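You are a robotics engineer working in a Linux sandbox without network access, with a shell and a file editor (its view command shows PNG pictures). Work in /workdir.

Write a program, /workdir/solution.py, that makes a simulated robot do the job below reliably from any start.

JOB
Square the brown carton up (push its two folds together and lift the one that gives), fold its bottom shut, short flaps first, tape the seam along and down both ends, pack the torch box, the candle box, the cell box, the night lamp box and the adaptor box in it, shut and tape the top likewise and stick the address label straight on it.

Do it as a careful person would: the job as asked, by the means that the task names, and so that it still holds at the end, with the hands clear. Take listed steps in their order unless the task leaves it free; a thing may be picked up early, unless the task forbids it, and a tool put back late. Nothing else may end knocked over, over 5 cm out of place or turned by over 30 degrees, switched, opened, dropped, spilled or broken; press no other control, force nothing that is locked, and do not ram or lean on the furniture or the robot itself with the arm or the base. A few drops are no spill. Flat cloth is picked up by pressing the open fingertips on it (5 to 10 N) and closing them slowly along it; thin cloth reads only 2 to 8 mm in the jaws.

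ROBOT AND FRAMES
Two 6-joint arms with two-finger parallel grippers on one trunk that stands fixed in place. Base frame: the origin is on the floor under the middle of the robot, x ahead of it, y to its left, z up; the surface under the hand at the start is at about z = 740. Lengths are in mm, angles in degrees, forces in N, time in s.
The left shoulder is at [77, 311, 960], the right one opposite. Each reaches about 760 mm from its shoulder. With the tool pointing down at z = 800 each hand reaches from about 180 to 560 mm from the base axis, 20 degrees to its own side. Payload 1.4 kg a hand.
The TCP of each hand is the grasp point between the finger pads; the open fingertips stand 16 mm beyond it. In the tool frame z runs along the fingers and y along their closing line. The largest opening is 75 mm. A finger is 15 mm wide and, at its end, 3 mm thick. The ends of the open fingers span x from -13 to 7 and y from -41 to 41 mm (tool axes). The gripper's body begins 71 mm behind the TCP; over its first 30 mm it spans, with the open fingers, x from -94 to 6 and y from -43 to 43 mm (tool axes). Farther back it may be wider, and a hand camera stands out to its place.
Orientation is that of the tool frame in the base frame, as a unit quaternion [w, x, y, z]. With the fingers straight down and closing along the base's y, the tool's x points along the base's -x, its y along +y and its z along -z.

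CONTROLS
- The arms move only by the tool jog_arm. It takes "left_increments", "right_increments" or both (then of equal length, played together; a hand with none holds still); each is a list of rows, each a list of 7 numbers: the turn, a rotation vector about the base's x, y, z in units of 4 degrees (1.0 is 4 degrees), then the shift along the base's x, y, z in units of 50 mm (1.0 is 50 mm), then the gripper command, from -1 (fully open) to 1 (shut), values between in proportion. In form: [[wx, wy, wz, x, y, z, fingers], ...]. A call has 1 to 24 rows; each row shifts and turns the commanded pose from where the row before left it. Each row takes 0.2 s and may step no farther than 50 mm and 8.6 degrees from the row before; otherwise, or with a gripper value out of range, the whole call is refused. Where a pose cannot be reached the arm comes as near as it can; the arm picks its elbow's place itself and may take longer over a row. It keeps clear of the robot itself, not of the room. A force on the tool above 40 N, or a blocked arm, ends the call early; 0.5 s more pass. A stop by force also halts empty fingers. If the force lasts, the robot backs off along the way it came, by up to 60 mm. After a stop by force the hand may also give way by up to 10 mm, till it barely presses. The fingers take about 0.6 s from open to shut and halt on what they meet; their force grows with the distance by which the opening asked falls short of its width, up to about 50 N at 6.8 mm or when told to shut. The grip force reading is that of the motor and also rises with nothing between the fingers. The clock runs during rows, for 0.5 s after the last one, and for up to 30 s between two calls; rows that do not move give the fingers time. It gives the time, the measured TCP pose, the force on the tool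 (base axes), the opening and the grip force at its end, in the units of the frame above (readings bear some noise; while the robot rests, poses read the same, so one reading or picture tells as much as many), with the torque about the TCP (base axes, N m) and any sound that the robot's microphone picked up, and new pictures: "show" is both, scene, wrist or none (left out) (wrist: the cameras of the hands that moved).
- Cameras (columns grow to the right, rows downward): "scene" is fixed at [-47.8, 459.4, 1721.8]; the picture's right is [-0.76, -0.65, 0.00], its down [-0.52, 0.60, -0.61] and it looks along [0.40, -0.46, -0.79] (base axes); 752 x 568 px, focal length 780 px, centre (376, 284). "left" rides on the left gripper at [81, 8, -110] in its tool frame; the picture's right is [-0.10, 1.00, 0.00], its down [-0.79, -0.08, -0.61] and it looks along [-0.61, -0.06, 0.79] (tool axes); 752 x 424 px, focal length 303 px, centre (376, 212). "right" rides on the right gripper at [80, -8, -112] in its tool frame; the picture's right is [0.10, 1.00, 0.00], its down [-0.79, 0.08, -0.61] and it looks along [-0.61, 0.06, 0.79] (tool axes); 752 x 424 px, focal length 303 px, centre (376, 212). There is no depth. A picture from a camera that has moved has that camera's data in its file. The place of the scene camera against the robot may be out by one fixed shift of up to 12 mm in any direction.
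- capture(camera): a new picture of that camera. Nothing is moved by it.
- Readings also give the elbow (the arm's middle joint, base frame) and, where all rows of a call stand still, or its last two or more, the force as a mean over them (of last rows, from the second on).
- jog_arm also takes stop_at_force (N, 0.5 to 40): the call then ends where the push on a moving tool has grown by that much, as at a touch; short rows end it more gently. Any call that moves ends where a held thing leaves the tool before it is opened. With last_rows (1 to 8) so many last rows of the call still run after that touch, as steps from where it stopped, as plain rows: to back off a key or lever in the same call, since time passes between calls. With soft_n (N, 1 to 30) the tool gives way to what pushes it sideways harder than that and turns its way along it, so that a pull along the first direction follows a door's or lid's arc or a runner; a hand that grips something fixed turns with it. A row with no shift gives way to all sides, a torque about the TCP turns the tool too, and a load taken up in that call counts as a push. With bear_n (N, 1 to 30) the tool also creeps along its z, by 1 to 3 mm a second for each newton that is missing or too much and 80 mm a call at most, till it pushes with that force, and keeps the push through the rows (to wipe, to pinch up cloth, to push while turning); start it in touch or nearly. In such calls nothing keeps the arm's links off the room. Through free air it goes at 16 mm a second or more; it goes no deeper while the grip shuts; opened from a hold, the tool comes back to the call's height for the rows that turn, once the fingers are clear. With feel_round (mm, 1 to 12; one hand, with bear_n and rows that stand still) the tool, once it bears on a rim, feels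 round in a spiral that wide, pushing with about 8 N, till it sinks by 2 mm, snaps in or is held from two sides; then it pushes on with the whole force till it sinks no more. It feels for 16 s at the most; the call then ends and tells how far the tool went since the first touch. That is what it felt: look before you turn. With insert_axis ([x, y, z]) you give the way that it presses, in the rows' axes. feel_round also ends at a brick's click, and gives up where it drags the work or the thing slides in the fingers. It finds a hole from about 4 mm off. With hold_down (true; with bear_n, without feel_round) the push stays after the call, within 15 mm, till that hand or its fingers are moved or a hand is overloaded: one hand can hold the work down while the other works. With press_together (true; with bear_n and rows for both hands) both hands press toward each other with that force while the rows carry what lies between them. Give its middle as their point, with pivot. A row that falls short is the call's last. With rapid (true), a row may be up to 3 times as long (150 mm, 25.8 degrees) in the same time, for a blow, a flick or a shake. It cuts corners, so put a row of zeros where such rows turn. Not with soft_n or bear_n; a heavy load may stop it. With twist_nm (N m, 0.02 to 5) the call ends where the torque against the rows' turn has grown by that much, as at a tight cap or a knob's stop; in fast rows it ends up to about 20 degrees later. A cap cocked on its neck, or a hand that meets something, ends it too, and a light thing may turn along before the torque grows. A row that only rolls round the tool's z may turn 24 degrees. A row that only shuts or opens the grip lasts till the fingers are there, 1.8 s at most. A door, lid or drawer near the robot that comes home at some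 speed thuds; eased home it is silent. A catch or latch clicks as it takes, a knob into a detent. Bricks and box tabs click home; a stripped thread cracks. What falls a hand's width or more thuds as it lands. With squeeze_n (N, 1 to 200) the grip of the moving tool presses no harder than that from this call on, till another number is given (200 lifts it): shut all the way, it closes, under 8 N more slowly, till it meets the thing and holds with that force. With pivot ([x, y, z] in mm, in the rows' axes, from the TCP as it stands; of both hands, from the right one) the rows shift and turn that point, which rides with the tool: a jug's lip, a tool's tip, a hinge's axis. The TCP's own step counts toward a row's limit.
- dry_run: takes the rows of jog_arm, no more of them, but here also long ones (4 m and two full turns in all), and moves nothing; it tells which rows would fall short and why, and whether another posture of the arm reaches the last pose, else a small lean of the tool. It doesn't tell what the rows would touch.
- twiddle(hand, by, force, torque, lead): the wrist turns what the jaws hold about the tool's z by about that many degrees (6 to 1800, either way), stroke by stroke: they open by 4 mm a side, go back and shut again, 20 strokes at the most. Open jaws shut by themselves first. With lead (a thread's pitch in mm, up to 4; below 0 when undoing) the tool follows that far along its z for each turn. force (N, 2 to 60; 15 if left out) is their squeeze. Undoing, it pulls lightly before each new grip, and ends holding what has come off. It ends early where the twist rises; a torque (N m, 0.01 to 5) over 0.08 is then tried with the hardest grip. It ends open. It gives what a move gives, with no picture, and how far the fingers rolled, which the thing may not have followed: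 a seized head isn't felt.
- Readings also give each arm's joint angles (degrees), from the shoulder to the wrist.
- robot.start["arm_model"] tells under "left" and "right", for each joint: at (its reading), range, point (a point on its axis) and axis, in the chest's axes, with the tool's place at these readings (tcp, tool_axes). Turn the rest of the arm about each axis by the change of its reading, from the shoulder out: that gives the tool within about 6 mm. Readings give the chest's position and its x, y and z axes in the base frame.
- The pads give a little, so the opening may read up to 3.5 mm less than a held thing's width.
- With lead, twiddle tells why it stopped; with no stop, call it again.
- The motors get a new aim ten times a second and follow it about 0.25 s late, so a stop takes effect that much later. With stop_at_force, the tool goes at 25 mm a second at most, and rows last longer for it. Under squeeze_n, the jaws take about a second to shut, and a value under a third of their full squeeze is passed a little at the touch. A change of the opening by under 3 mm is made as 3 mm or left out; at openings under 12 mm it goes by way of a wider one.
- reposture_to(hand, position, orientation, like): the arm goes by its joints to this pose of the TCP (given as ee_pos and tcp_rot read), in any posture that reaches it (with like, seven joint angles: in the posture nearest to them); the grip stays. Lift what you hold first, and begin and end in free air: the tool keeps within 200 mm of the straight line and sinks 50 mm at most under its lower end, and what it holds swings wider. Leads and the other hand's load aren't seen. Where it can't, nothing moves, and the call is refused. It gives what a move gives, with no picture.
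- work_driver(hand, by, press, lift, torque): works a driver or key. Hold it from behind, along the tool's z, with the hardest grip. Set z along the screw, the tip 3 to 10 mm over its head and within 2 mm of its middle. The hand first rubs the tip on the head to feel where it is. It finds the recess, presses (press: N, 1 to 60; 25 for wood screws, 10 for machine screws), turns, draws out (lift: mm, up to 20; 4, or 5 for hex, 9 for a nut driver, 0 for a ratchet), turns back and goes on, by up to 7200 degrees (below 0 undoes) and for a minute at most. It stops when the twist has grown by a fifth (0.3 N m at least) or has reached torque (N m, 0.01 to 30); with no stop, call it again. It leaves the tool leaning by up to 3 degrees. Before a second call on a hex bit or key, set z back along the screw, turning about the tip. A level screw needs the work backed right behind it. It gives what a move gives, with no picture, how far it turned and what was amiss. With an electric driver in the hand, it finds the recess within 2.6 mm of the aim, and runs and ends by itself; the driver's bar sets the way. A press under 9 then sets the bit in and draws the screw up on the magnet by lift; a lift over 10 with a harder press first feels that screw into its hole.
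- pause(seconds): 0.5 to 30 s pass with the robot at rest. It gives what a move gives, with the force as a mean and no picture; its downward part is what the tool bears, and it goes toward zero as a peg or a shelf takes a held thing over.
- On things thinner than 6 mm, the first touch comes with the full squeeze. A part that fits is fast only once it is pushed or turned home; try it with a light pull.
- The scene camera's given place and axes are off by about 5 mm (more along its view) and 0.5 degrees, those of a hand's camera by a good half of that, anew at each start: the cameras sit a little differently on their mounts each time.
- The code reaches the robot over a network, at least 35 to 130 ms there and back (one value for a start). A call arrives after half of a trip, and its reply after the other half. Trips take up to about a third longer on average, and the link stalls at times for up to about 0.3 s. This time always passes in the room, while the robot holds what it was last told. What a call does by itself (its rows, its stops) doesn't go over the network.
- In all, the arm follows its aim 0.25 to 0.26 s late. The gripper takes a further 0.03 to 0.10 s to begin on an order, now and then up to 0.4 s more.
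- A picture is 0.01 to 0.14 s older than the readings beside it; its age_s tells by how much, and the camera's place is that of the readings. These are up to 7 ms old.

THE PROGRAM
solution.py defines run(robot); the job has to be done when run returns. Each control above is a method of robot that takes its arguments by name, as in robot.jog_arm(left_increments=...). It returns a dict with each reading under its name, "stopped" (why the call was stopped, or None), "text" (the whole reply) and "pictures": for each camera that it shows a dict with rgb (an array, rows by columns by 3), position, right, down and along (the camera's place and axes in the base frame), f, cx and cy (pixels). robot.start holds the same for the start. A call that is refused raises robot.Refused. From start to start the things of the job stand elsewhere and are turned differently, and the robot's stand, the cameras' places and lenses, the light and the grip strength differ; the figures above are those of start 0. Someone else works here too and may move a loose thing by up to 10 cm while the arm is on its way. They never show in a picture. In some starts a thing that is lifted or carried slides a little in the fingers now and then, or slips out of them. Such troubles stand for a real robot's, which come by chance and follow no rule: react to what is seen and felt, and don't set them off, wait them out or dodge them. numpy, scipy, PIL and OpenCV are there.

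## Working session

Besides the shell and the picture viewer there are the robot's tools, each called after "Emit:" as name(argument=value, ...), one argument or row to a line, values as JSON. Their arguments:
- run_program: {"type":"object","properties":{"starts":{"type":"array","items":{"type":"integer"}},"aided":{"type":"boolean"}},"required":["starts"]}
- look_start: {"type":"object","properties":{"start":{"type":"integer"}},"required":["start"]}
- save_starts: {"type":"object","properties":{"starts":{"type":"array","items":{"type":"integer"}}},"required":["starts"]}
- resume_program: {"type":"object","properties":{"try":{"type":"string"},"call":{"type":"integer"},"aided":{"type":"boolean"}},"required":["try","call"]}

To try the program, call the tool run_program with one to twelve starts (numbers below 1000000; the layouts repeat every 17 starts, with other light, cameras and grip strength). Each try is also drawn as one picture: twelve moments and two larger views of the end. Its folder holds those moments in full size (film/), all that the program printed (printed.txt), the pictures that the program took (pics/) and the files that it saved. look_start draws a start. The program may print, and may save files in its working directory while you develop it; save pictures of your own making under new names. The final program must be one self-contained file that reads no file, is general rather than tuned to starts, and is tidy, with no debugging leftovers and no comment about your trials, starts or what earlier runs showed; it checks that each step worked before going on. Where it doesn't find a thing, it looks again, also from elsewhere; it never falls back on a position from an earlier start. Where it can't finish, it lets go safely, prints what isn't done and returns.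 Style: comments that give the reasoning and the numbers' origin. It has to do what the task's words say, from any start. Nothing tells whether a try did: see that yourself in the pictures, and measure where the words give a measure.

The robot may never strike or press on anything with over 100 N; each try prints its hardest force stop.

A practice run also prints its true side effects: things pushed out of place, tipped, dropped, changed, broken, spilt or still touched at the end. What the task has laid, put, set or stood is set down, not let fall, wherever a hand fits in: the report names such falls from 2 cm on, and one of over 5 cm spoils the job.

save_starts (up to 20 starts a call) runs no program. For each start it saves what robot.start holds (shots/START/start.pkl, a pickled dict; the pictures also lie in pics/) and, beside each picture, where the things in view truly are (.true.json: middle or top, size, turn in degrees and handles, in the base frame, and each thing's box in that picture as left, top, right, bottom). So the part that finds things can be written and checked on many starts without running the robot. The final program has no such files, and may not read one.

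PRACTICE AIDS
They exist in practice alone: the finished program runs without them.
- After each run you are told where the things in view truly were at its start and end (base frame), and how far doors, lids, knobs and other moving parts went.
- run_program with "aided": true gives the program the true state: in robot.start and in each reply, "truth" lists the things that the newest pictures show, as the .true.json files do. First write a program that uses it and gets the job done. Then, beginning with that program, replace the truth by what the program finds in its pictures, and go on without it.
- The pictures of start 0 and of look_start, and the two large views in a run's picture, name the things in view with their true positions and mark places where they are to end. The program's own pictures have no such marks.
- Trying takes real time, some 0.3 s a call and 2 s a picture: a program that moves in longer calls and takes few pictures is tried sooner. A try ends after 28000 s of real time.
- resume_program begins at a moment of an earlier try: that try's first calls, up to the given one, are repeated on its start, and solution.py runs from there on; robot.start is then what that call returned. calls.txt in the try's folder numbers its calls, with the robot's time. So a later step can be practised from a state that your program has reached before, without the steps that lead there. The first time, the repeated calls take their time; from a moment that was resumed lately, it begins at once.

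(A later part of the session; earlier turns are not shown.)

```bash
cd /workdir; cat src/k_label.py; cat src/z_run.py
```

```text
# ---------------------------------------------------------------------------------------------
# The label. It is pinched by the end that sticks out of the feeder and laid along the seam, its
# drooping far end first. The left hand dabs that end down before the right one lets go.
# ---------------------------------------------------------------------------------------------


def label_grip(row):
    """The hand on the label, 22 mm in from its end. A row is its turn, its pitch and its side."""
    return (shift(22 - LABEL[0] / 2, 0, 0) @ rz(row[..., 0]) @ ry(90 + row[..., 1])
            @ rz(90 + 180 * np.round(row[..., 2])) @ raised(-TIP))


def plan_dabs(bot, label, places, right_tools):
    """How the left hand presses on the label at these places along it, clear of the right one."""
    def dab(row, along, height=0):
        return touching(label @ rx(-row[..., 0]) @ ry(-row[..., 1]) @ rz(row[..., 2]) @ DOWN,
                        place(label, (along, 0, height)), DOWNWARD)

    def risk(rows):
        return 0.02 * ((rows[:, :2] / 30) ** 2).sum(-1) + sum(
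            bot.risk({"left": dab(rows, along)[0], "right": tool}, 0, bot.blocks("carton", "label"),
                     bot.things["carton"].blocks(), margin=5) for along in places for tool in right_tools)

    return partial(dab, choose(risk, (0, -30, -150), (50, 45, 150), "press the label on"))


def lay_label(bot, attempt):
    carton = bot.look("carton", HANDS, carton_freedom(3, 2))
    feeder = bot.look("feeder", ["right"])
    top, others = levelled(carton.pose) @ raised(TOP), bot.blocks("feeder")

    def risk(rows):
        total = 0.01 * (rows[:, 0] / 30) ** 2 + 0.03 * ((rows[:, 1] - 15) / 10) ** 2
        for at in (feeder.pose, feeder.pose @ shift(-40, 0, 0), top @ raised(20), top @ shift(-50, 0, 20)):
            total = total + bot.risk({"right": at @ label_grip(rows)}, 20, others + feeder.blocks()[1:], alone=True)
        return total

    grip = label_grip(choose(risk, (-60, 0, 0), (60, 35, 1), "take the label"))
    bot.rest("left")
    bot.hover("right", "feeder", lambda thing: thing.pose @ shift(-45, 0, 0) @ grip, 30)
    tool = bot.things["feeder"].pose @ grip
    bot.settle({"right": bot.things["feeder"].pose @ shift(-28, 0, 0) @ grip})
    bot.settle({"right": tool})
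    width = bot.fingers("right", 0)
    log("  width", width)  # DEBUG
    if width < 0.15:
        raise Trouble("the label was missed")
    bot.move({"right": raised(25) @ tool}, speed=40)
    bot.move({"right": raised(130) @ tool})
    bot.travel("right", top @ shift(15, 0, 95) @ grip, 150)
    bot.settle({"right": top @ shift(15, 0, 75) @ grip})
    bot.move({"right": [top @ shift(*step) @ grip for step in ((8, 0, 50), (0, 0, 30), (-4, 0, 20))]}, speed=40)
    drawn_back = top @ shift(-50, 0, 20) @ grip
    dab = plan_dabs(bot, top, [25], [bot.arm["right"].pose, drawn_back])
    bot.travel("left", dab(25, 35)[0], opening=0)
    for force in (0, 6):
        bot.press("left", dab(25), force)
    bot.fingers("right", 16)
    bot.move({"right": drawn_back}, speed=30)
    peek(bot, "left", "right")  # DEBUG
    bot.move({"left": dab(25, 50)[0]}, speed=150)
    bot.things["label"] = label_at(top @ raised(2))


def press_label(bot, attempt):
    bot.rest(*HANDS)
    dab, places = plan_dabs(bot, bot.things["label"].pose, (-47, 47), [bot.arm["right"].pose]), (47, 0, -25, -47)
    bot.travel("left", dab(places[0], 35)[0], opening=0)
    for last, along in zip(places[:1] + places, places):
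        bot.move({"left": [dab(last, 18)[0], dab(along, 18)[0], dab(along)[0]]})
        bot.press("left", dab(along), 6)
    bot.move({"left": dab(places[-1], 50)[0]}, speed=150)
    label, carton = bot.look("label", ["left"]), bot.look("carton", ["left"], carton_freedom(1, 1))
    log("  label at", origin(inverse(carton.pose) @ label.pose), heading(inverse(carton.pose) @ label.pose))  # DEBUG
    if abs(wrap(heading(label.pose) - heading(carton.pose), 180)) > 8:
        raise Trouble("the label sits askew")


# ---------------------------------------------------------------------------------------------
# The job.
# ---------------------------------------------------------------------------------------------

# What is to be done, by which step, and how often that may be begun.
STEPS = [("squaring the carton", square_up, 5),
         ("standing it up", stand_up, 3),
         ("folding its bottom", fold_bottom, 3),
         ("taping its bottom", tape_seam, 4),
         ("putting the gun aside", park_gun, 3),
         ("turning the carton over", turn_over, 3),
         *[("packing the " + name, partial(pack_box, name), 4) for name in BOXES],
         ("folding the top", fold_top, 3),
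         ("taping the top", tape_seam, 4),
         ("putting the gun aside", park_gun, 3),
         ("putting the gun back", return_gun, 3),
         ("laying the label on", lay_label, 3),
         ("pressing the label down", press_label, 2)]


def free_hand(bot, hand):
    """Lay down what a hand still holds, and draw it out of the work."""
    arm = bot.arm[hand]
    bot.relax(hand)
    if arm.held and arm.width > 8:
        if arm.holds == "gun":
            put_gun(bot, bot.picked_from)
        else:
            bot.travel(hand, raised(45) @ bot.picked_from @ inverse(arm.held.pose), 150)
            put_box(bot, hand, bot.picked_from, FULL_OPENING)
    elif arm.held:      # it has slipped out, and lies somewhere below
        bot.release(hand)
    elif arm.width > arm.opening + 0.4:
        bot.fingers(hand, min(arm.width + 25, FULL_OPENING), rows=5)
    bot.move({hand: [arm.pose, raised(25) @ arm.pose @ raised(-35)]})


def let_go(bot):
    """After a trouble, bring both hands to rest. They may be stopped again on the way."""
    for attempt in range(4):
        try:
            for hand in HANDS:
                if bot.arm[hand].held or origin(bot.arm[hand].pose)[2] < TABLE + 300:
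                    free_hand(bot, hand)
            return bot.rest(*HANDS[::(-1) ** attempt])
        except Trouble as trouble:
            log("!! TROUBLE in let_go", trouble)  # DEBUG
            if attempt == 3:
                raise trouble


def perform(bot, step, attempts):
    """Each step begins by looking, so it can be begun again from wherever it went wrong."""
    for attempt in range(attempts):
        try:
            return step(bot, attempt)
        except Trouble as trouble:
            log("!! TROUBLE", trouble); peek(bot)  # DEBUG
            let_go(bot)
            if attempt == attempts - 1:
                raise


def run(robot):
    bot, left_to_do = Watcher(robot), list(STEPS)
    try:
        perform(bot, Watcher.survey, 3)
        while left_to_do:
            perform(bot, *left_to_do[0][1:])
            left_to_do.pop(0)
        bot.rest(*HANDS)
    except (Trouble, robot.Refused) as trouble:
        print("Stopped: %s. Not done: %s." % (trouble, "; ".join(name for name, *_ in left_to_do) or "nothing"))
```

```bash
cd /workdir; for s in 68 77; do echo "--- $s"; awk '/^==/{st=$2} /TROUBLE|>>|^END/{print st": "$0}' runs/062_start$s/out.txt | cut -c1-220; done; cat dev/t.sh
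```

```text
--- 68
0: !! TROUBLE the cell box has been moved
0:   >> 147 stopped in row 2 (right hand): the held thing left the tool; the commanded pose is now the measured one
0: !! TROUBLE stopped in row 2 (right hand): the held thing left the tool; the commanded pose is now the measured one
0: !! TROUBLE the cell box has been moved
15: !! TROUBLE the label was missed
15: !! TROUBLE the feeder has been moved
15: !! TROUBLE the feeder has been moved
15: END 15 laying the label on: the feeder has been moved
--- 77
5: !! TROUBLE the cell box has been moved
15: !! TROUBLE the label was missed
15: !! TROUBLE the feeder has been moved
15: !! TROUBLE the feeder can't be found
15: END 15 laying the label on: the feeder can't be found
#!/bin/bash
# dev/t.sh 53.52 N : last N useful lines (or from,to)
f=$(printf "/workdir/runs/%03d_start%s/out.txt" ${1%.*} ${1#*.})
if [[ $2 == *,* ]]; then sed -n ${2}p $f; else cat $f; fi | grep -v -E "^ *view" | sed -E 's/ rw=[0-9]+//g; s/ [a-z][bt]f=9[012]//g; s/\. / /g; s/  +/ /g; s/(\| )+/| /g' | cut -c1-${W:-165} | if [[ $2 == *,* ]]; then cat; else tail -$2; fi
```

```bash
cd /workdir; for s in 68 77; do echo "--- $s"; n=$(grep -n "^== 15" runs/062_start$s/out.txt | head -1 | cut -d: -f1); dev/t.sh 62.$s $n,$((n+26)); done; grep -h "  width" runs/06[012]_start*/out.txt | tr '\n' ' '; sed -n 1,200p src/c_motion.py
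```

```text
--- 68
== 15 laying the label on call 848 t=1236 cpu=138
 see #853 carton 0.96 [438 53 790.] -23.1 c 92.5 [90 89 90 90.] err [-0 1 -3.] | [409, -15, 792] yaw 157.0 tilt 90 lw=87
 see #856 feeder 0.68 [ 614 -361 815.] 15.1 err [-7 -8 0.] -1.2 tilt 0
 see #859 feeder 0.88 [ 613 -361 817.] 15.6 err [-8 -8 2.] -0.7 tilt 0
 plan take the label [ 3.7 23 0.7] risk 0.37
 see #863 feeder 0.75 [ 606 -362 817.] 15.4 err [-16 -9 2.] -0.9 tilt 0
 width 0.0
!! TROUBLE the label was missed
 #870 [409, -15, 792] yaw 157.0 tilt 90 lw=87
 see #877 carton 0.94 [438 53 790.] -23.2 c 92.6 [90 87 90 90.] err [ 0 1 -3.] | [409, -15, 792] yaw 157.0 tilt 90 lw=87
 see #880 feeder 0.68 [ 613 -361 817.] 15.5 err [ 9 156 -160.] -28.9 tilt 58
 see #883 feeder 0.74 [ 612 -363 816.] 15.8 err [ 31 258 -233.] 37.4 tilt 52
 plan take the label [ 3.1 28.2 1 ] risk 0.54
 why | |
 see #887 feeder 0.64 [ 610 -360 816.] 16.1 err [52 97 44.] 12.7 tilt 124
 see #891 feeder 0.63 [ 611 -364 816.] 15.7 err [49 95 47.] 1.4 tilt 133
 see #894 feeder 0.75 [ 611 -361 816.] 14.8 err [49 99 47.] 0.5 tilt 133
--- 77
== 15 laying the label on call 763 t=1178 cpu=131
 see #768 carton 0.95 [445 65 791.] -30.5 c 92.4 [90 89 90 89.] err [-0 1 -2.] | [412, -1, 792] yaw 150.0 tilt 90 lw=88
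 see #771 feeder 0.74 [ 574 -367 815.] -0.6 err [-1 -4 0.] -0.4 tilt 0
 plan take the label [14.9 24.5 1 ] risk 0.27
 see #775 feeder 0.84 [ 571 -363 815.] 0.3 err [-4 -1 0.] 0.5 tilt 0
 width 0.0
!! TROUBLE the label was missed
 #781 [412, -1, 792] yaw 150.0 tilt 90 lw=88
 see #788 carton 0.96 [445 66 791.] -30.7 c 92.6 [90 87 90 89.] err [-0 2 -2.] | [412, -1, 792] yaw 150.0 tilt 90 lw=88
 see #791 feeder 0.66 [ 572 -367 815.] -0.5 err [ 35 46 -67.] 27.7 tilt 77
 see #794 feeder 0.77 [ 576 -366 816.] -0.3 err [ 53 201 -250.] 43.9 tilt 60
 plan take the label [60 35 0.4] risk 0.50
 why | |
 see #798 feeder 0.63 [ 567 -364 816.] -1.3 err [ 61 -15 26.] 15.0 tilt 116
 see #802 feeder 0.54 [ 574 -366 816.] -0.8 err [ -9 89 -62.] -40.5 tilt 70
 see #805 feeder 0.76 [ 574 -367 817.] -0.2 err [ 72 212 -267.] -27.0 tilt 54
!! TROUBLE the feeder has been moved
 #806 [412, -1, 792] yaw 150.0 tilt 90 lw=88
  width 47.9   width 49.8   width 46.8   width 47.9   width 49.0   width 49.6   width 48.6   width 47.9   width 48.6   width 68.8   width 49.0   width 55.9   width 37.2   width 46.0   width 47.9   width 47.9   width 47.9   width 48.6   width 49.0   width 0.4   width 49.0   width 55.9   width 38.4   width 37.2   width 46.7   width 47.9   width 47.9   width 48.6   width 49.0   width 0.4   width 45.9   width 49.5   width 49.4   width 48.1   width 48.9   width 49.3   width 45.9   width 50.3   width 37.7   width 45.9   width 47.9   width 49.6   width 54.4   width 51.3   width 49.3   width 50.0   width 47.0   width 38.4   width 37.6   width 46.0   width 48.9   width 47.9   width 48.9   width 48.9   width 0.0   width 46.6   width 46.0   width 47.9   width 49.0   width 50.4   width 49.6   width 49.9   width 39.0   width 37.4   width 45.9   width 47.9   width 47.9   width 49.0   width 49.0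   width 0.3   width 46.1   width 49.3   width 37.3   width 45.9   width 45.9   width 47.9   width 49.0   width 49.0   width 0.2   width 49.4   width 46.0   width 48.3   width 37.4   width 46.0   width 48.3   width 47.9   width 49.4   width 49.4   width 0.0   width 49.7   width 46.1   width 37.4   width 48.8   width 37.4   width 46.0   width 48.0   width 48.8   width 52.3   width 49.1   width 0.4   width 45.9   width 37.8   width 45.9   width 49.0   width 48.0   width 49.3   width 49.3   width 66.0   width 49.3   width 0.3   width 46.0   width 48.2   width 51.9   width 48.6   width 52.9   width 37.4   width 45.9   width 46.0   width 48.1   width 47.8   width 49.1   width 48.9   width 0.3   width 45.9   width 50.9   width 37.3   width 45.9   width 48.8   width 37.4   width 46.7   width 45.8   width 48.3   width 47.8   width 49.0   width 49.3   width 49.0   width 0.2   width 37.4   width 46.7   width 37.9   width 37.4   width 52.3   width 46.9   width 45.9   width 49.0   width 50.4   width 47.8   width 49.8   width 49.0   width 55.8   width 49.3 # ---------------------------------------------------------------------------------------------
# Moving. The joints are soft, so the command leads them: by their give under the force that is
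# wanted, by their friction, and by whatever lag the last reading still showed.
# ---------------------------------------------------------------------------------------------

FRICTION = vec(0.15, 0.5, 0.35, 0.25, 0.25, 0.25)   # degrees by which a moving joint trails
ROW_TIME, ROW_SHIFT, ROW_TURN, ROWS = 0.2, 48.0, 8.3, 24
NO_PUSH = (vec(0, 0, 0), vec(0, 0, 0))


class Trouble(Exception):
    """A step has not worked."""


class Arm(Linkage):
    """What is known about one arm. Readings and commands are those of the `ideal` linkage."""

    least_bend = 12.0       # toward a pose that is out of reach, the elbow keeps off its stop

    def __init__(self, hand):
        super().__init__(hand)
        self.ideal = Linkage(hand)
        self.offset = np.zeros(6)       # true joint angles less their readings
        self.reading = self.command = None
        self.anchored = False           # whether the command is known, not just estimated
        self.opening = self.width = FULL_OPENING
        self.force = np.zeros(3)
        self.lag = np.zeros(6)
        self.sense = np.zeros(6)        # the way in which each joint last moved
        self.push = NO_PUSH             # (force in base axes, point in the tool frame)
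        self.weight = NO_PUSH           # likewise, to bear what is carried
        self.holds = self.held = None   # the name of what is carried, and that thing

    @property
    def q(self):
        return self.ideal.joints(self.reading)[0] + self.offset

    @property
    def pose(self):
        return self.tool_pose(self.q)

    @property
    def load(self):
        return None if self.held is None else fill(self.held.blocks(), 45)

    def spare(self, q):
        return np.minimum(super().spare(q), super().spare(q - self.offset))

    def lead(self, q, push):
        return sum(self.give(q, *load) for load in (push, self.weight) if load is not NO_PUSH) - self.offset

    def commands(self, path, push):
        """The joint commands that take the arm through the joint angles of `path`."""
        out, before = [self.ideal.joints(self.command)[0]], self.q
        for q in path:
            self.sense = np.where(np.abs(q - before) > 0.15, np.sign(q - before), self.sense)
            out.append(np.clip(q + self.lead(q, push) + self.lag + FRICTION * self.sense,
                               JOINT_LOW + [0, 0, 2, 0, 0, 0], JOINT_HIGH))
            before = q
        self.push = push
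        return np.array(out)

    def lag_now(self):
        return (self.ideal.joints(self.command)[0] - self.q - self.lead(self.q, self.push)
                - FRICTION * self.sense)


class Motion:
    """Both arms, moved along paths of joint angles."""

    def __init__(self, robot):
        self.robot, self.heard = robot, ""
        self.arm = {hand: Arm(hand) for hand in HANDS}
        self.read(robot.start)
        for hand, arm in self.arm.items():
            arm.opening = arm.width
            self.anchor(hand)

    def read(self, reply):
        self.reply = reply
        self.heard += "".join(line for line in reply["text"].splitlines() if "heard" in line)
        for hand, arm in self.arm.items():
            arm.reading = shift(reply[hand + "_ee_pos"])
            arm.reading[:3, :3] = Rotation.from_quat(np.roll(reply[hand + "_tcp_rot"], -1)).as_matrix()
            arm.width, arm.force = reply[hand + "_width"], vec(*reply[hand + "_contact_force"])

    def send(self, poses, **options):
        """Command these poses, one a row. False if the robot would not go all the way."""
        rows = {}
        for hand, way in poses.items():
            arm, way = self.arm[hand], np.concatenate([[self.arm[hand].command], way])
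            turns = rotation_vector(way[1:] @ inverse(way[:-1])) / 4
            fingers = np.full((len(turns), 1), np.clip(1 - 2 * arm.opening / FULL_OPENING, -1, 1))
            rows[hand] = np.hstack([turns, np.diff(origin(way), axis=0) / 50, fingers]).tolist()
            arm.command = way[-1]
        for first in range(0, len(turns), ROWS):
            part = {hand + "_increments": r[first:first + ROWS] for hand, r in rows.items()}
            self.read(self.robot.jog_arm(**part, **options))
            stopped = self.reply["stopped"]
            if stopped or "out of reach" in self.reply["text"]:
                for hand in HANDS if stopped else poses:
                    self.anchor(hand)
                if stopped:
                    raise Trouble(str(stopped))
                return False
        return True

    def anchor(self, hand):
        """After a call has ended early the command is unknown; this sets it to the reading."""
        arm, reply = self.arm[hand], self.reply
        arm.command, arm.lag, arm.push, arm.anchored = arm.reading, np.zeros(6), NO_PUSH, True
        try:
            self.read(self.robot.reposture_to(
                hand=hand, position=list(reply[hand + "_ee_pos"]),
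                orientation=list(reply[hand + "_tcp_rot"]), like=list(reply[hand + "_joint angles"])))
        except self.robot.Refused:
            arm.anchored = False
            arm.command = arm.ideal.tool_pose(arm.q - arm.offset + arm.give(arm.q, -arm.force, (0, 0, 0)))

    def follow(self, paths, pushes=None, speed=80.0, learn=0.0):
        """Take the arms through equally long paths of joint angles, ending with the given pushes.

        `learn` is the share of a free hand's remaining error that later commands make up for."""
        knots = {h: self.arm[h].commands(path, (pushes or {}).get(h, NO_PUSH))
                 for h, path in paths.items()}
        count = len(next(iter(knots.values())))

        def poses_at(times):
            return {h: self.arm[h].ideal.tool_pose(vec(*[np.interp(times, range(count), j) for j in k.T]))
                    for h, k in knots.items()}

        fine = np.linspace(0, count - 1, 24 * count)
        step = min(ROW_SHIFT, speed * ROW_TIME)
        turn = min(ROW_TURN, step / 3)      # a degree swings the wrist by about 3 mm
        lengths = np.max([np.maximum(norm(np.diff(origin(p), axis=0)) / step,
                                     norm(rotation_vector(p[1:] @ inverse(p[:-1]))) / turn)
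                          for p in poses_at(fine).values()], 0)
        along = np.r_[0, np.cumsum(lengths + 1e-9)]
        # Fast moves begin and end with shorter rows, so that the soft wrist does not swing.
        ramp = [0.3, 0.65] if speed > 100 and along[-1] > 1 else []
        sizes = np.cumsum(ramp + [1] * int(np.ceil(along[-1] - 2 * sum(ramp))) + ramp[::-1])
        done = self.send(poses_at(np.interp(sizes / sizes[-1] * along[-1], along, fine)))
        for arm in [self.arm[hand] for hand in paths if done]:
            if not arm.push[0].any():
                arm.lag = arm.lag + learn * (arm.lag_now() - arm.lag)
        return done

    def move(self, poses, pushes=None, speed=80.0, learn=0.0):
        """The same for one tool pose, or a list of them, for each hand."""
        paths = {h: self.arm[h].joints(np.reshape(p, (-1, 4, 4)))[0] for h, p in poses.items()}
        return self.follow(paths, pushes, speed, learn)

    def settle(self, poses, within=1.5, speed=80.0):
        """Go to poses in free air and correct until the fingertips are there."""
        for _ in range(4):
            self.move(poses, speed=speed, learn=0.9)
            if any(norm(self.arm[hand].force) > 15 for hand in poses):     # more than the joints' friction
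                raise Trouble("something is in the hand's way")
            if all(norm(origin(self.arm[h].pose) - origin(p)) < within for h, p in poses.items()):
                break

    def relax(self, *hands):
        """Forget the lag that was learnt under a load."""
        for hand in hands:
            self.arm[hand].lag = np.zeros(6)

    def fingers(self, hand, opening, squeeze=200, rows=3):
        """Open or shut one hand at rest; gives the width that it then reads."""
        arm = self.arm[hand]
        arm.opening = opening
        self.send({hand: [arm.command] * rows}, squeeze_n=squeeze)
        return arm.width

    def wait(self, seconds):
        self.read(self.robot.pause(seconds=seconds))
```

```bash
cd /workdir; cat src/g_watch.py
```

```text
# ---------------------------------------------------------------------------------------------
# Keeping track of things. All are found once; each is measured again just before it is touched.
# ---------------------------------------------------------------------------------------------

# Joint angles from which a hand sees the table. Each joint varies widely, so its error shows.
SURVEY = ((-10, 0, 75, 75, 100, -65), (10, 15, 60, 70, 85, -95), (60, -15, 120, 65, 130, -90),
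          (65, 15, 85, 70, 120, -100), (65, 0, 100, 70, 145, 0), (45, 10, 70, 75, 80, 75),
          (65, 20, 75, 55, 105, 105), (0, 20, 95, 45, 30, 100), (-20, -5, 105, 55, 25, 90))
REST = (-20, -10, 90, 76, 62, -42)      # high up and to the side, looking at the middle
# Until the table has been seen, the arms keep above all that could stand on it or beside it.
UNSEEN = [block((500, 0, 790), (700, 1600, 120)), block((760, 0, 880), (400, 1600, 280)),
          block((500, 720, 830), (700, 400, 200)), block((500, -780, 850), (700, 400, 300))]
SLIDES = vec(50, 50, 0, 0, 0, 20)       # how a thing on the table may differ from what is expected
PROVEN = 0.7                            # a wrongly placed outline meets edges along 0.6 of it at most


def carton_freedom(corner=6.0, flaps=6.0, tilt=0.7):
    return np.r_[50, 50, 2 * tilt, tilt, tilt, 20, corner, np.broadcast_to(flaps, 4), [4 * tilt] * 4]


FLAT = carton_freedom(0, 0, 0)


class Watcher(Planner):
    """A planner that learns from pictures where the things are."""

    def __init__(self, robot):
        super().__init__(robot)
        self.cameras = {name: Camera(name) for name in CAMERA_ERRORS}

    def view(self, name):
        view = View(self.cameras[name], self.robot.capture(camera=name)["pictures"][name], self.arm)
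        self.cameras[name].mount = view.mount
        return view

    def rest(self, *hands):
        for hand in hands:
            if np.abs(self.arm[hand].q - REST).max() > 5:
                self.travel(hand, self.arm[hand].tool_pose(REST))
            if not self.arm[hand].anchored:
                self.anchor(hand)

    def table_margin(self, points, pose=None):
        """How far all of the points lie inside the table's edges."""
        local = place_all(inverse(self.things["table"].pose if pose is None else pose), points)
        return (TABLE_SIZE / 2 - np.abs(local))[..., :2].min((-1, -2))

    def tour(self, again):
        self.things = {"unseen": Thing(np.eye(4), UNSEEN)}
        self.rest(*HANDS)
        views = []
        for hand in HANDS:
            for q in SURVEY:
                self.travel(hand, self.arm[hand].tool_pose(q + again * vec(-8, -3, -2, 0, -8, 0)), opening=0)
                views.append(self.view(hand))
            self.rest(hand)
        return views + [self.view("scene")]

    def calibrate(self, names, views, reaches):
        """Measure these things together with the errors of the arms and cameras."""
        things = fit([self.things[name] for name in names], [FLAT] + [SLIDES] * (len(names) - 1),
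                     views, self.blocks("table", *names), reaches, calibrate=True)
        self.things.update(zip(names, things))
        for hand, arm in self.arm.items():
            errors = self.cameras[hand].errors
            arm.base, arm.offset = Linkage(hand, errors[BASE]).base, errors[JOINTS]

    def find_table(self, views):
        """The wall behind it and the floor before it are greyish too, so its edges decide."""
        points = corners(self.things["carton"].blocks())

        def possible(poses):    # under the carton, and in front of the robot's foot
            return (self.table_margin(points, poses) > -20) & (origin(poses)[..., 0] - TABLE_SIZE[0] / 2 > 90)

        def best(tables):
            return max((fit([table], [SLIDES], views, BODY, (20, 5))[0] for table in tables), key=lambda t: t.proof)

        table = best(find(table_at(shift(570, y, TABLE)), views, (170, 120), 6, possible) for y in (-280, -100, 80))
        poses = table.pose @ shift(np.arange(-420, 421, 35), 0, 0)
        self.things["table"] = best([table] + [table.but(pose=pose) for pose in poses if possible(pose)])

    def survey(self, attempt=0):
        """Find everything. The flat carton, large and of known size, serves as a calibration chart."""
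        views = self.tour(attempt)
        for camera in self.cameras.values():
            camera.grey = np.median(np.vstack([v.table_shades() for v in views if v.camera is camera]), 0)
        flat = Carton(np.eye(4)).lying(shift(400, 0, TABLE), 2.0)
        self.things = {"carton": find(flat, views, (220, 300), 60)}
        self.calibrate(["carton"], views, (60, 25, 8, 4))
        self.find_table(views)
        table = self.things["table"].pose @ shift(0, 0, -TABLE)
        wanted = {"gun": Gun(table @ shift(0, 0, GUN_LEVEL)),
                  "feeder": feeder_at(table @ shift(0, 0, LABEL_LEVEL)),
                  "board": board_at(table @ shift(0, 0, BOARD_LEVEL))}
        wanted.update({name: Box(name, table @ raised(TABLE + size[2] / 2)) for name, size in BOXES.items()})
        for name, thing in wanted.items():
            self.things[name] = self.locate(name, [thing], views, SLIDES, TABLE_SIZE[:2] / 2,
                                            90 if name in BOXES else 45)
        self.calibrate(["carton"] + [name for name in ("gun", "feeder", *BOXES)
                                     if self.things[name].proof > PROVEN], views, (6, 4))
        missing = [name for name, thing in self.things.items() if thing.proof < PROVEN and name != "table"]
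        if missing:
            raise Trouble("not found: " + ", ".join(missing))

    def locate(self, name, guesses, views, freedom, reach, turn):
        """The best fitting of the guesses, taken as they are or moved to where their colour shows."""
        others, found, tried = self.blocks(name, "table") + self.carried(), [], []

        def untried(poses):
            return gaps(vec(*origin(poses).T, 0), others + tried) > 10

        def proof():
            return max([thing.proof for thing in found], default=0)

        for guess in guesses:
            if np.max(reach) < 200 and proof() < 0.85:
                found += [fit([guess], [freedom], views, others, reaches)[0] for reaches in ((7, 4), (20, 7, 4))]
        for enough in (0.85, 0.75, PROVEN, PROVEN):
            spots = []
            for guess in guesses:
                if proof() < enough:
                    rough = find(guess, views, reach, turn, untried)
                    found += fit([rough], [freedom], views, others, (30, 10, 4))
                    spots.append(block(origin(rough.pose), (30, 30, 30)))
            tried += spots
        best = max(found, key=lambda thing: thing.proof)
        if name in BOXES and best.proof < 0.85:     # a shadow or the table's edge may run beside it
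            for aside, turned in ((-7, -5), (-7, 5), (7, -5), (7, 5)):
                found += fit([best.but(pose=best.pose @ shift(0, aside, 0) @ rz(turned))], [freedom], views, others, (7, 4))
        return max(found, key=lambda thing: thing.proof)

    def in_sight(self, hand, tools, opening, points, blocks):
        """The share of the points that the hand's camera would see from each of the tool poses."""
        mount = self.cameras[hand].mount
        eyes = origin(tools @ mount)[..., None, :]
        rays, distances = unit(points - eyes), norm(points - eyes)
        local = rays @ (tools @ mount)[..., :3, :3]
        seen = (np.abs(local[..., :2]) < local[..., 2:] * (1.1, 0.62)).all(-1)    # the picture's edges
        seen &= depth_along(eyes, rays, blocks) > distances
        other = sparse(self.balls(OTHER[hand])) + (0, 0, 0, 15)
        for balls in (move_balls(tools, hand_balls(opening)[:-7] + (0, 0, 0, 4)), other):
            centres = balls[..., :3] - eyes
            along = rays @ np.swapaxes(centres, -1, -2)
            aside = (norm(centres) ** 2 - balls[..., 3] ** 2)[..., None, :] - along**2
            seen &= ~((aside < 0) & (along > 0) & (along < distances[..., None])).any(-1)
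        return seen.mean(-1)

    def face(self, hand, points, hiding, distance, elsewhere=False):
        """Take a hand to where its camera sees the points, from about that far."""
        arm, blocks, middle = self.arm[hand], self.blocks(), points.mean(0)
        mount = self.cameras[hand].mount
        bearing, eye = atan2(*(middle - origin(arm.base))[1::-1]), origin(arm.pose @ mount)

        def tools(rows):
            swing, lean, roll, across, down, far = np.moveaxis(rows, -1, 0)
            target = place(mount, unit(vec(across, down, 1)) * far[..., None] * distance)
            return shift(middle) @ rz(bearing + swing) @ ry(-lean) @ DOWN @ rz(roll) @ shift(-target)

        def risk(rows):
            poses = tools(rows)
            sight = unit(middle - origin(poses @ mount))
            # Seen aslant and from the hand's own side, walls and flaps show their height.
            cost = 2 * (1 - self.in_sight(hand, poses, 0, points, hiding))
            cost += norm(sight - unit(vec(0.45, 0.5 * MIRROR[hand], -0.75))) ** 2
            cost += 0.3 * (rows[:, 5] - 1) ** 2 + 0.03 * norm(arm.joints(poses)[0] - arm.q) / 60
            cost += elsewhere * np.exp(-norm(origin(poses @ mount) - eye) / 100)
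            return 0.15 * cost + self.risk({hand: poses}, 0, blocks, margin=25)

        row = choose(risk, (-70, -10, -110, -0.8, -0.55, 0.7), (70, 80, 110, 0.8, 0.1, 1.4), "look", 300, 6)
        log("  view", hand, "%.2f" % self.in_sight(hand, tools(row), 0, points, hiding), origin(tools(row) @ mount) - middle, arm.joints(tools(row))[0].round())  # DEBUG
        self.travel(hand, tools(row), opening=0)

    def glance(self, name, cameras, freedom=SLIDES, guesses=(), reach=130, turn=45):
        """Measure a thing from where the cameras are now. False if it doesn't show well enough."""
        views = [self.view(camera) for camera in cameras]
        thing = self.locate(name, [self.things[name], *guesses], views, freedom, reach, turn)
        if name == "carton" and freedom[7] >= 10:
            thing, = fit([find_flaps(thing, views)], [freedom], views, self.blocks(name, "table") + self.carried(), (7, 4))
        good = thing.proof > PROVEN and thing.doubt[:2].max() < 3
        judge(self, name, thing)  # DEBUG
        if good:
            self.things[name] = thing
        return good

    def hover(self, hand, name, pose_for, opening=FULL_OPENING):
        """Go to a pose next to a thing, and make sure that nobody has moved it meanwhile."""
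        planned = self.things[name]
        for _ in range(2):
            before = self.things[name]
            self.travel(hand, pose_for(before), opening=opening)
            if not self.glance(name, [hand, "scene"]):
                self.look(name, [hand])
                break
            if self.things[name].away_from(planned) > 35:   # the grip has to be planned anew
                break
            if self.things[name].away_from(before) < 12:
                return
        raise Trouble("the %s has been moved" % name)

    def confirm_carton(self):
        """With the hands about to touch the carton, make sure that nobody has moved it meanwhile."""
        before = self.things["carton"]
        if self.glance("carton", CAMERA_ERRORS, carton_freedom(1, 2)) and self.things["carton"].away_from(before) > 12:
            raise Trouble("the carton has been moved")
        self.things["carton"] = before

    def check_hold(self, hand, cameras, noticeable):
        """Measure how the held thing sits in the fingers. It can only slide and turn along the pads."""
        arm, views = self.arm[hand], [self.view(camera) for camera in cameras]
        gripped = arm.held.but(pose=arm.pose @ arm.held.pose, hand=arm.pose)
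        unmoved, seen = (fit([gripped], [vec(5, 1, 5, 0.7, turn, 0.7)], views, self.blocks("table"), reaches)[0]
                         for turn, reaches in ((0.3, (5,)), (6, (20, 8, 4))))
        slid = inverse(arm.pose) @ seen.pose @ inverse(arm.held.pose); log("  held", arm.holds, origin(slid), rotation_vector(slid), seen.away_from(gripped)); judge(self, arm.holds, seen); gripped.proof = unmoved.proof; judge(self, arm.holds, gripped)  # DEBUG
        if unmoved.proof < min(PROVEN, seen.proof - 0.12) and seen.proof > 0.6 and seen.away_from(gripped) > noticeable:
            arm.held.pose = inverse(arm.pose) @ seen.pose
            log("  !! hold corrected")  # DEBUG

    def look(self, name, hands, freedom=SLIDES, guesses=()):
        """Go and measure a thing. If it isn't where it should be, look from elsewhere and wider."""
        thing, hiding = self.things[name], self.blocks(name, "table")
        points = np.random.default_rng(0).permutation(corners(thing.blocks()))[:24]
        distance = 160 + 0.7 * norm(np.ptp(points, axis=0))
        for again in range(4):
            for hand in hands:
                self.face(hand, points, hiding, distance + 50 * again, elsewhere=again > 0)
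            shapes = [*guesses, *thing.tumbled()] if again else guesses
            leaning = np.pad(again * vec(0, 0, 2, 3, 3), (0, len(freedom) - 5))
            if self.glance(name, (*hands, "scene"), freedom + leaning, shapes, 130 + 60 * again**2, 45 + 45 * again):
                return self.things[name]
        raise Trouble("the %s can't be found" % name)

    def drag(self, name):
        """Draw a thing nearer and into the open, with the fingertips on the part to be gripped.
        A row is how far it goes in x and y, and the hand's turn and lean."""
        thing, others = self.things[name], self.blocks(name)
        pose, half = part = thing.blocks()[0]
        top = origin(raised(100) @ pose)
        top = top + DOWNWARD * depth_along(top, DOWNWARD, [part])

        def way(row):
            return vec(row[..., 0], row[..., 1], 0)

        def touch(row, share, height=0):    # pressed behind its middle, a box does not roll over
            point = top + (0, 0, height) + share * way(row) - 0.3 * half.min() * unit(way(row))
            return touching(rz(row[..., 2]) @ ry(-row[..., 3]) @ DOWN, point, DOWNWARD, 10)

        def risk(hand, rows):
            now, midway, end = (gaps(move_balls(shift(share * way(rows)), fill([part], 30)), others).min(-1)
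                                for share in (0, 0.4, 1))
            total = nearness(end, 25) + 0.3 * nearness(midway - np.minimum(now, 10), 5) + 0.05 * (rows[:, 3] / 20) ** 2
            total = total + 0.5 * nearness(way(rows) @ unit(ARM_BASE[hand] - top), 70)
            total = total + nearness(self.table_margin((top + way(rows))[:, None]) - 20, 10)
            return total + sum(self.risk({hand: touch(rows, share)[0]}, 10, others, alone=True) for share in (0, 1))

        bounds = (-70, -70, -120, -10), (70, 70, 120, 55)
        hand = min(HANDS, key=lambda hand: least(partial(risk, hand), *bounds)[0])
        row = choose(partial(risk, hand), *bounds, "drag the " + name)
        self.rest(OTHER[hand])
        self.travel(hand, touch(row, 0, 30)[0], opening=10)
        self.settle({hand: touch(row, 0, 8)[0]}, 2.5)
        for share, force in ((0, 5), (0.5, 5), (1, 5), (1, 1)):
            pose, spot = touch(row, share)
            self.move({hand: pose}, {hand: (force * (DOWNWARD + 0.5 * np.sign(share) * unit(way(row))), spot)}, 50)
        self.move({hand: touch(row, 1, 40)[0]}, speed=150)
        thing.pose = shift(way(row)) @ thing.pose
        self.look(name, [hand])

    def get_at(self, name, plan):
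        """Plan a grip on a thing. Where there is no room for any, the thing is dragged out first."""
        for _ in range(2):
            try:
                return plan()
            except Trouble:
                self.drag(name)
        return plan()
```

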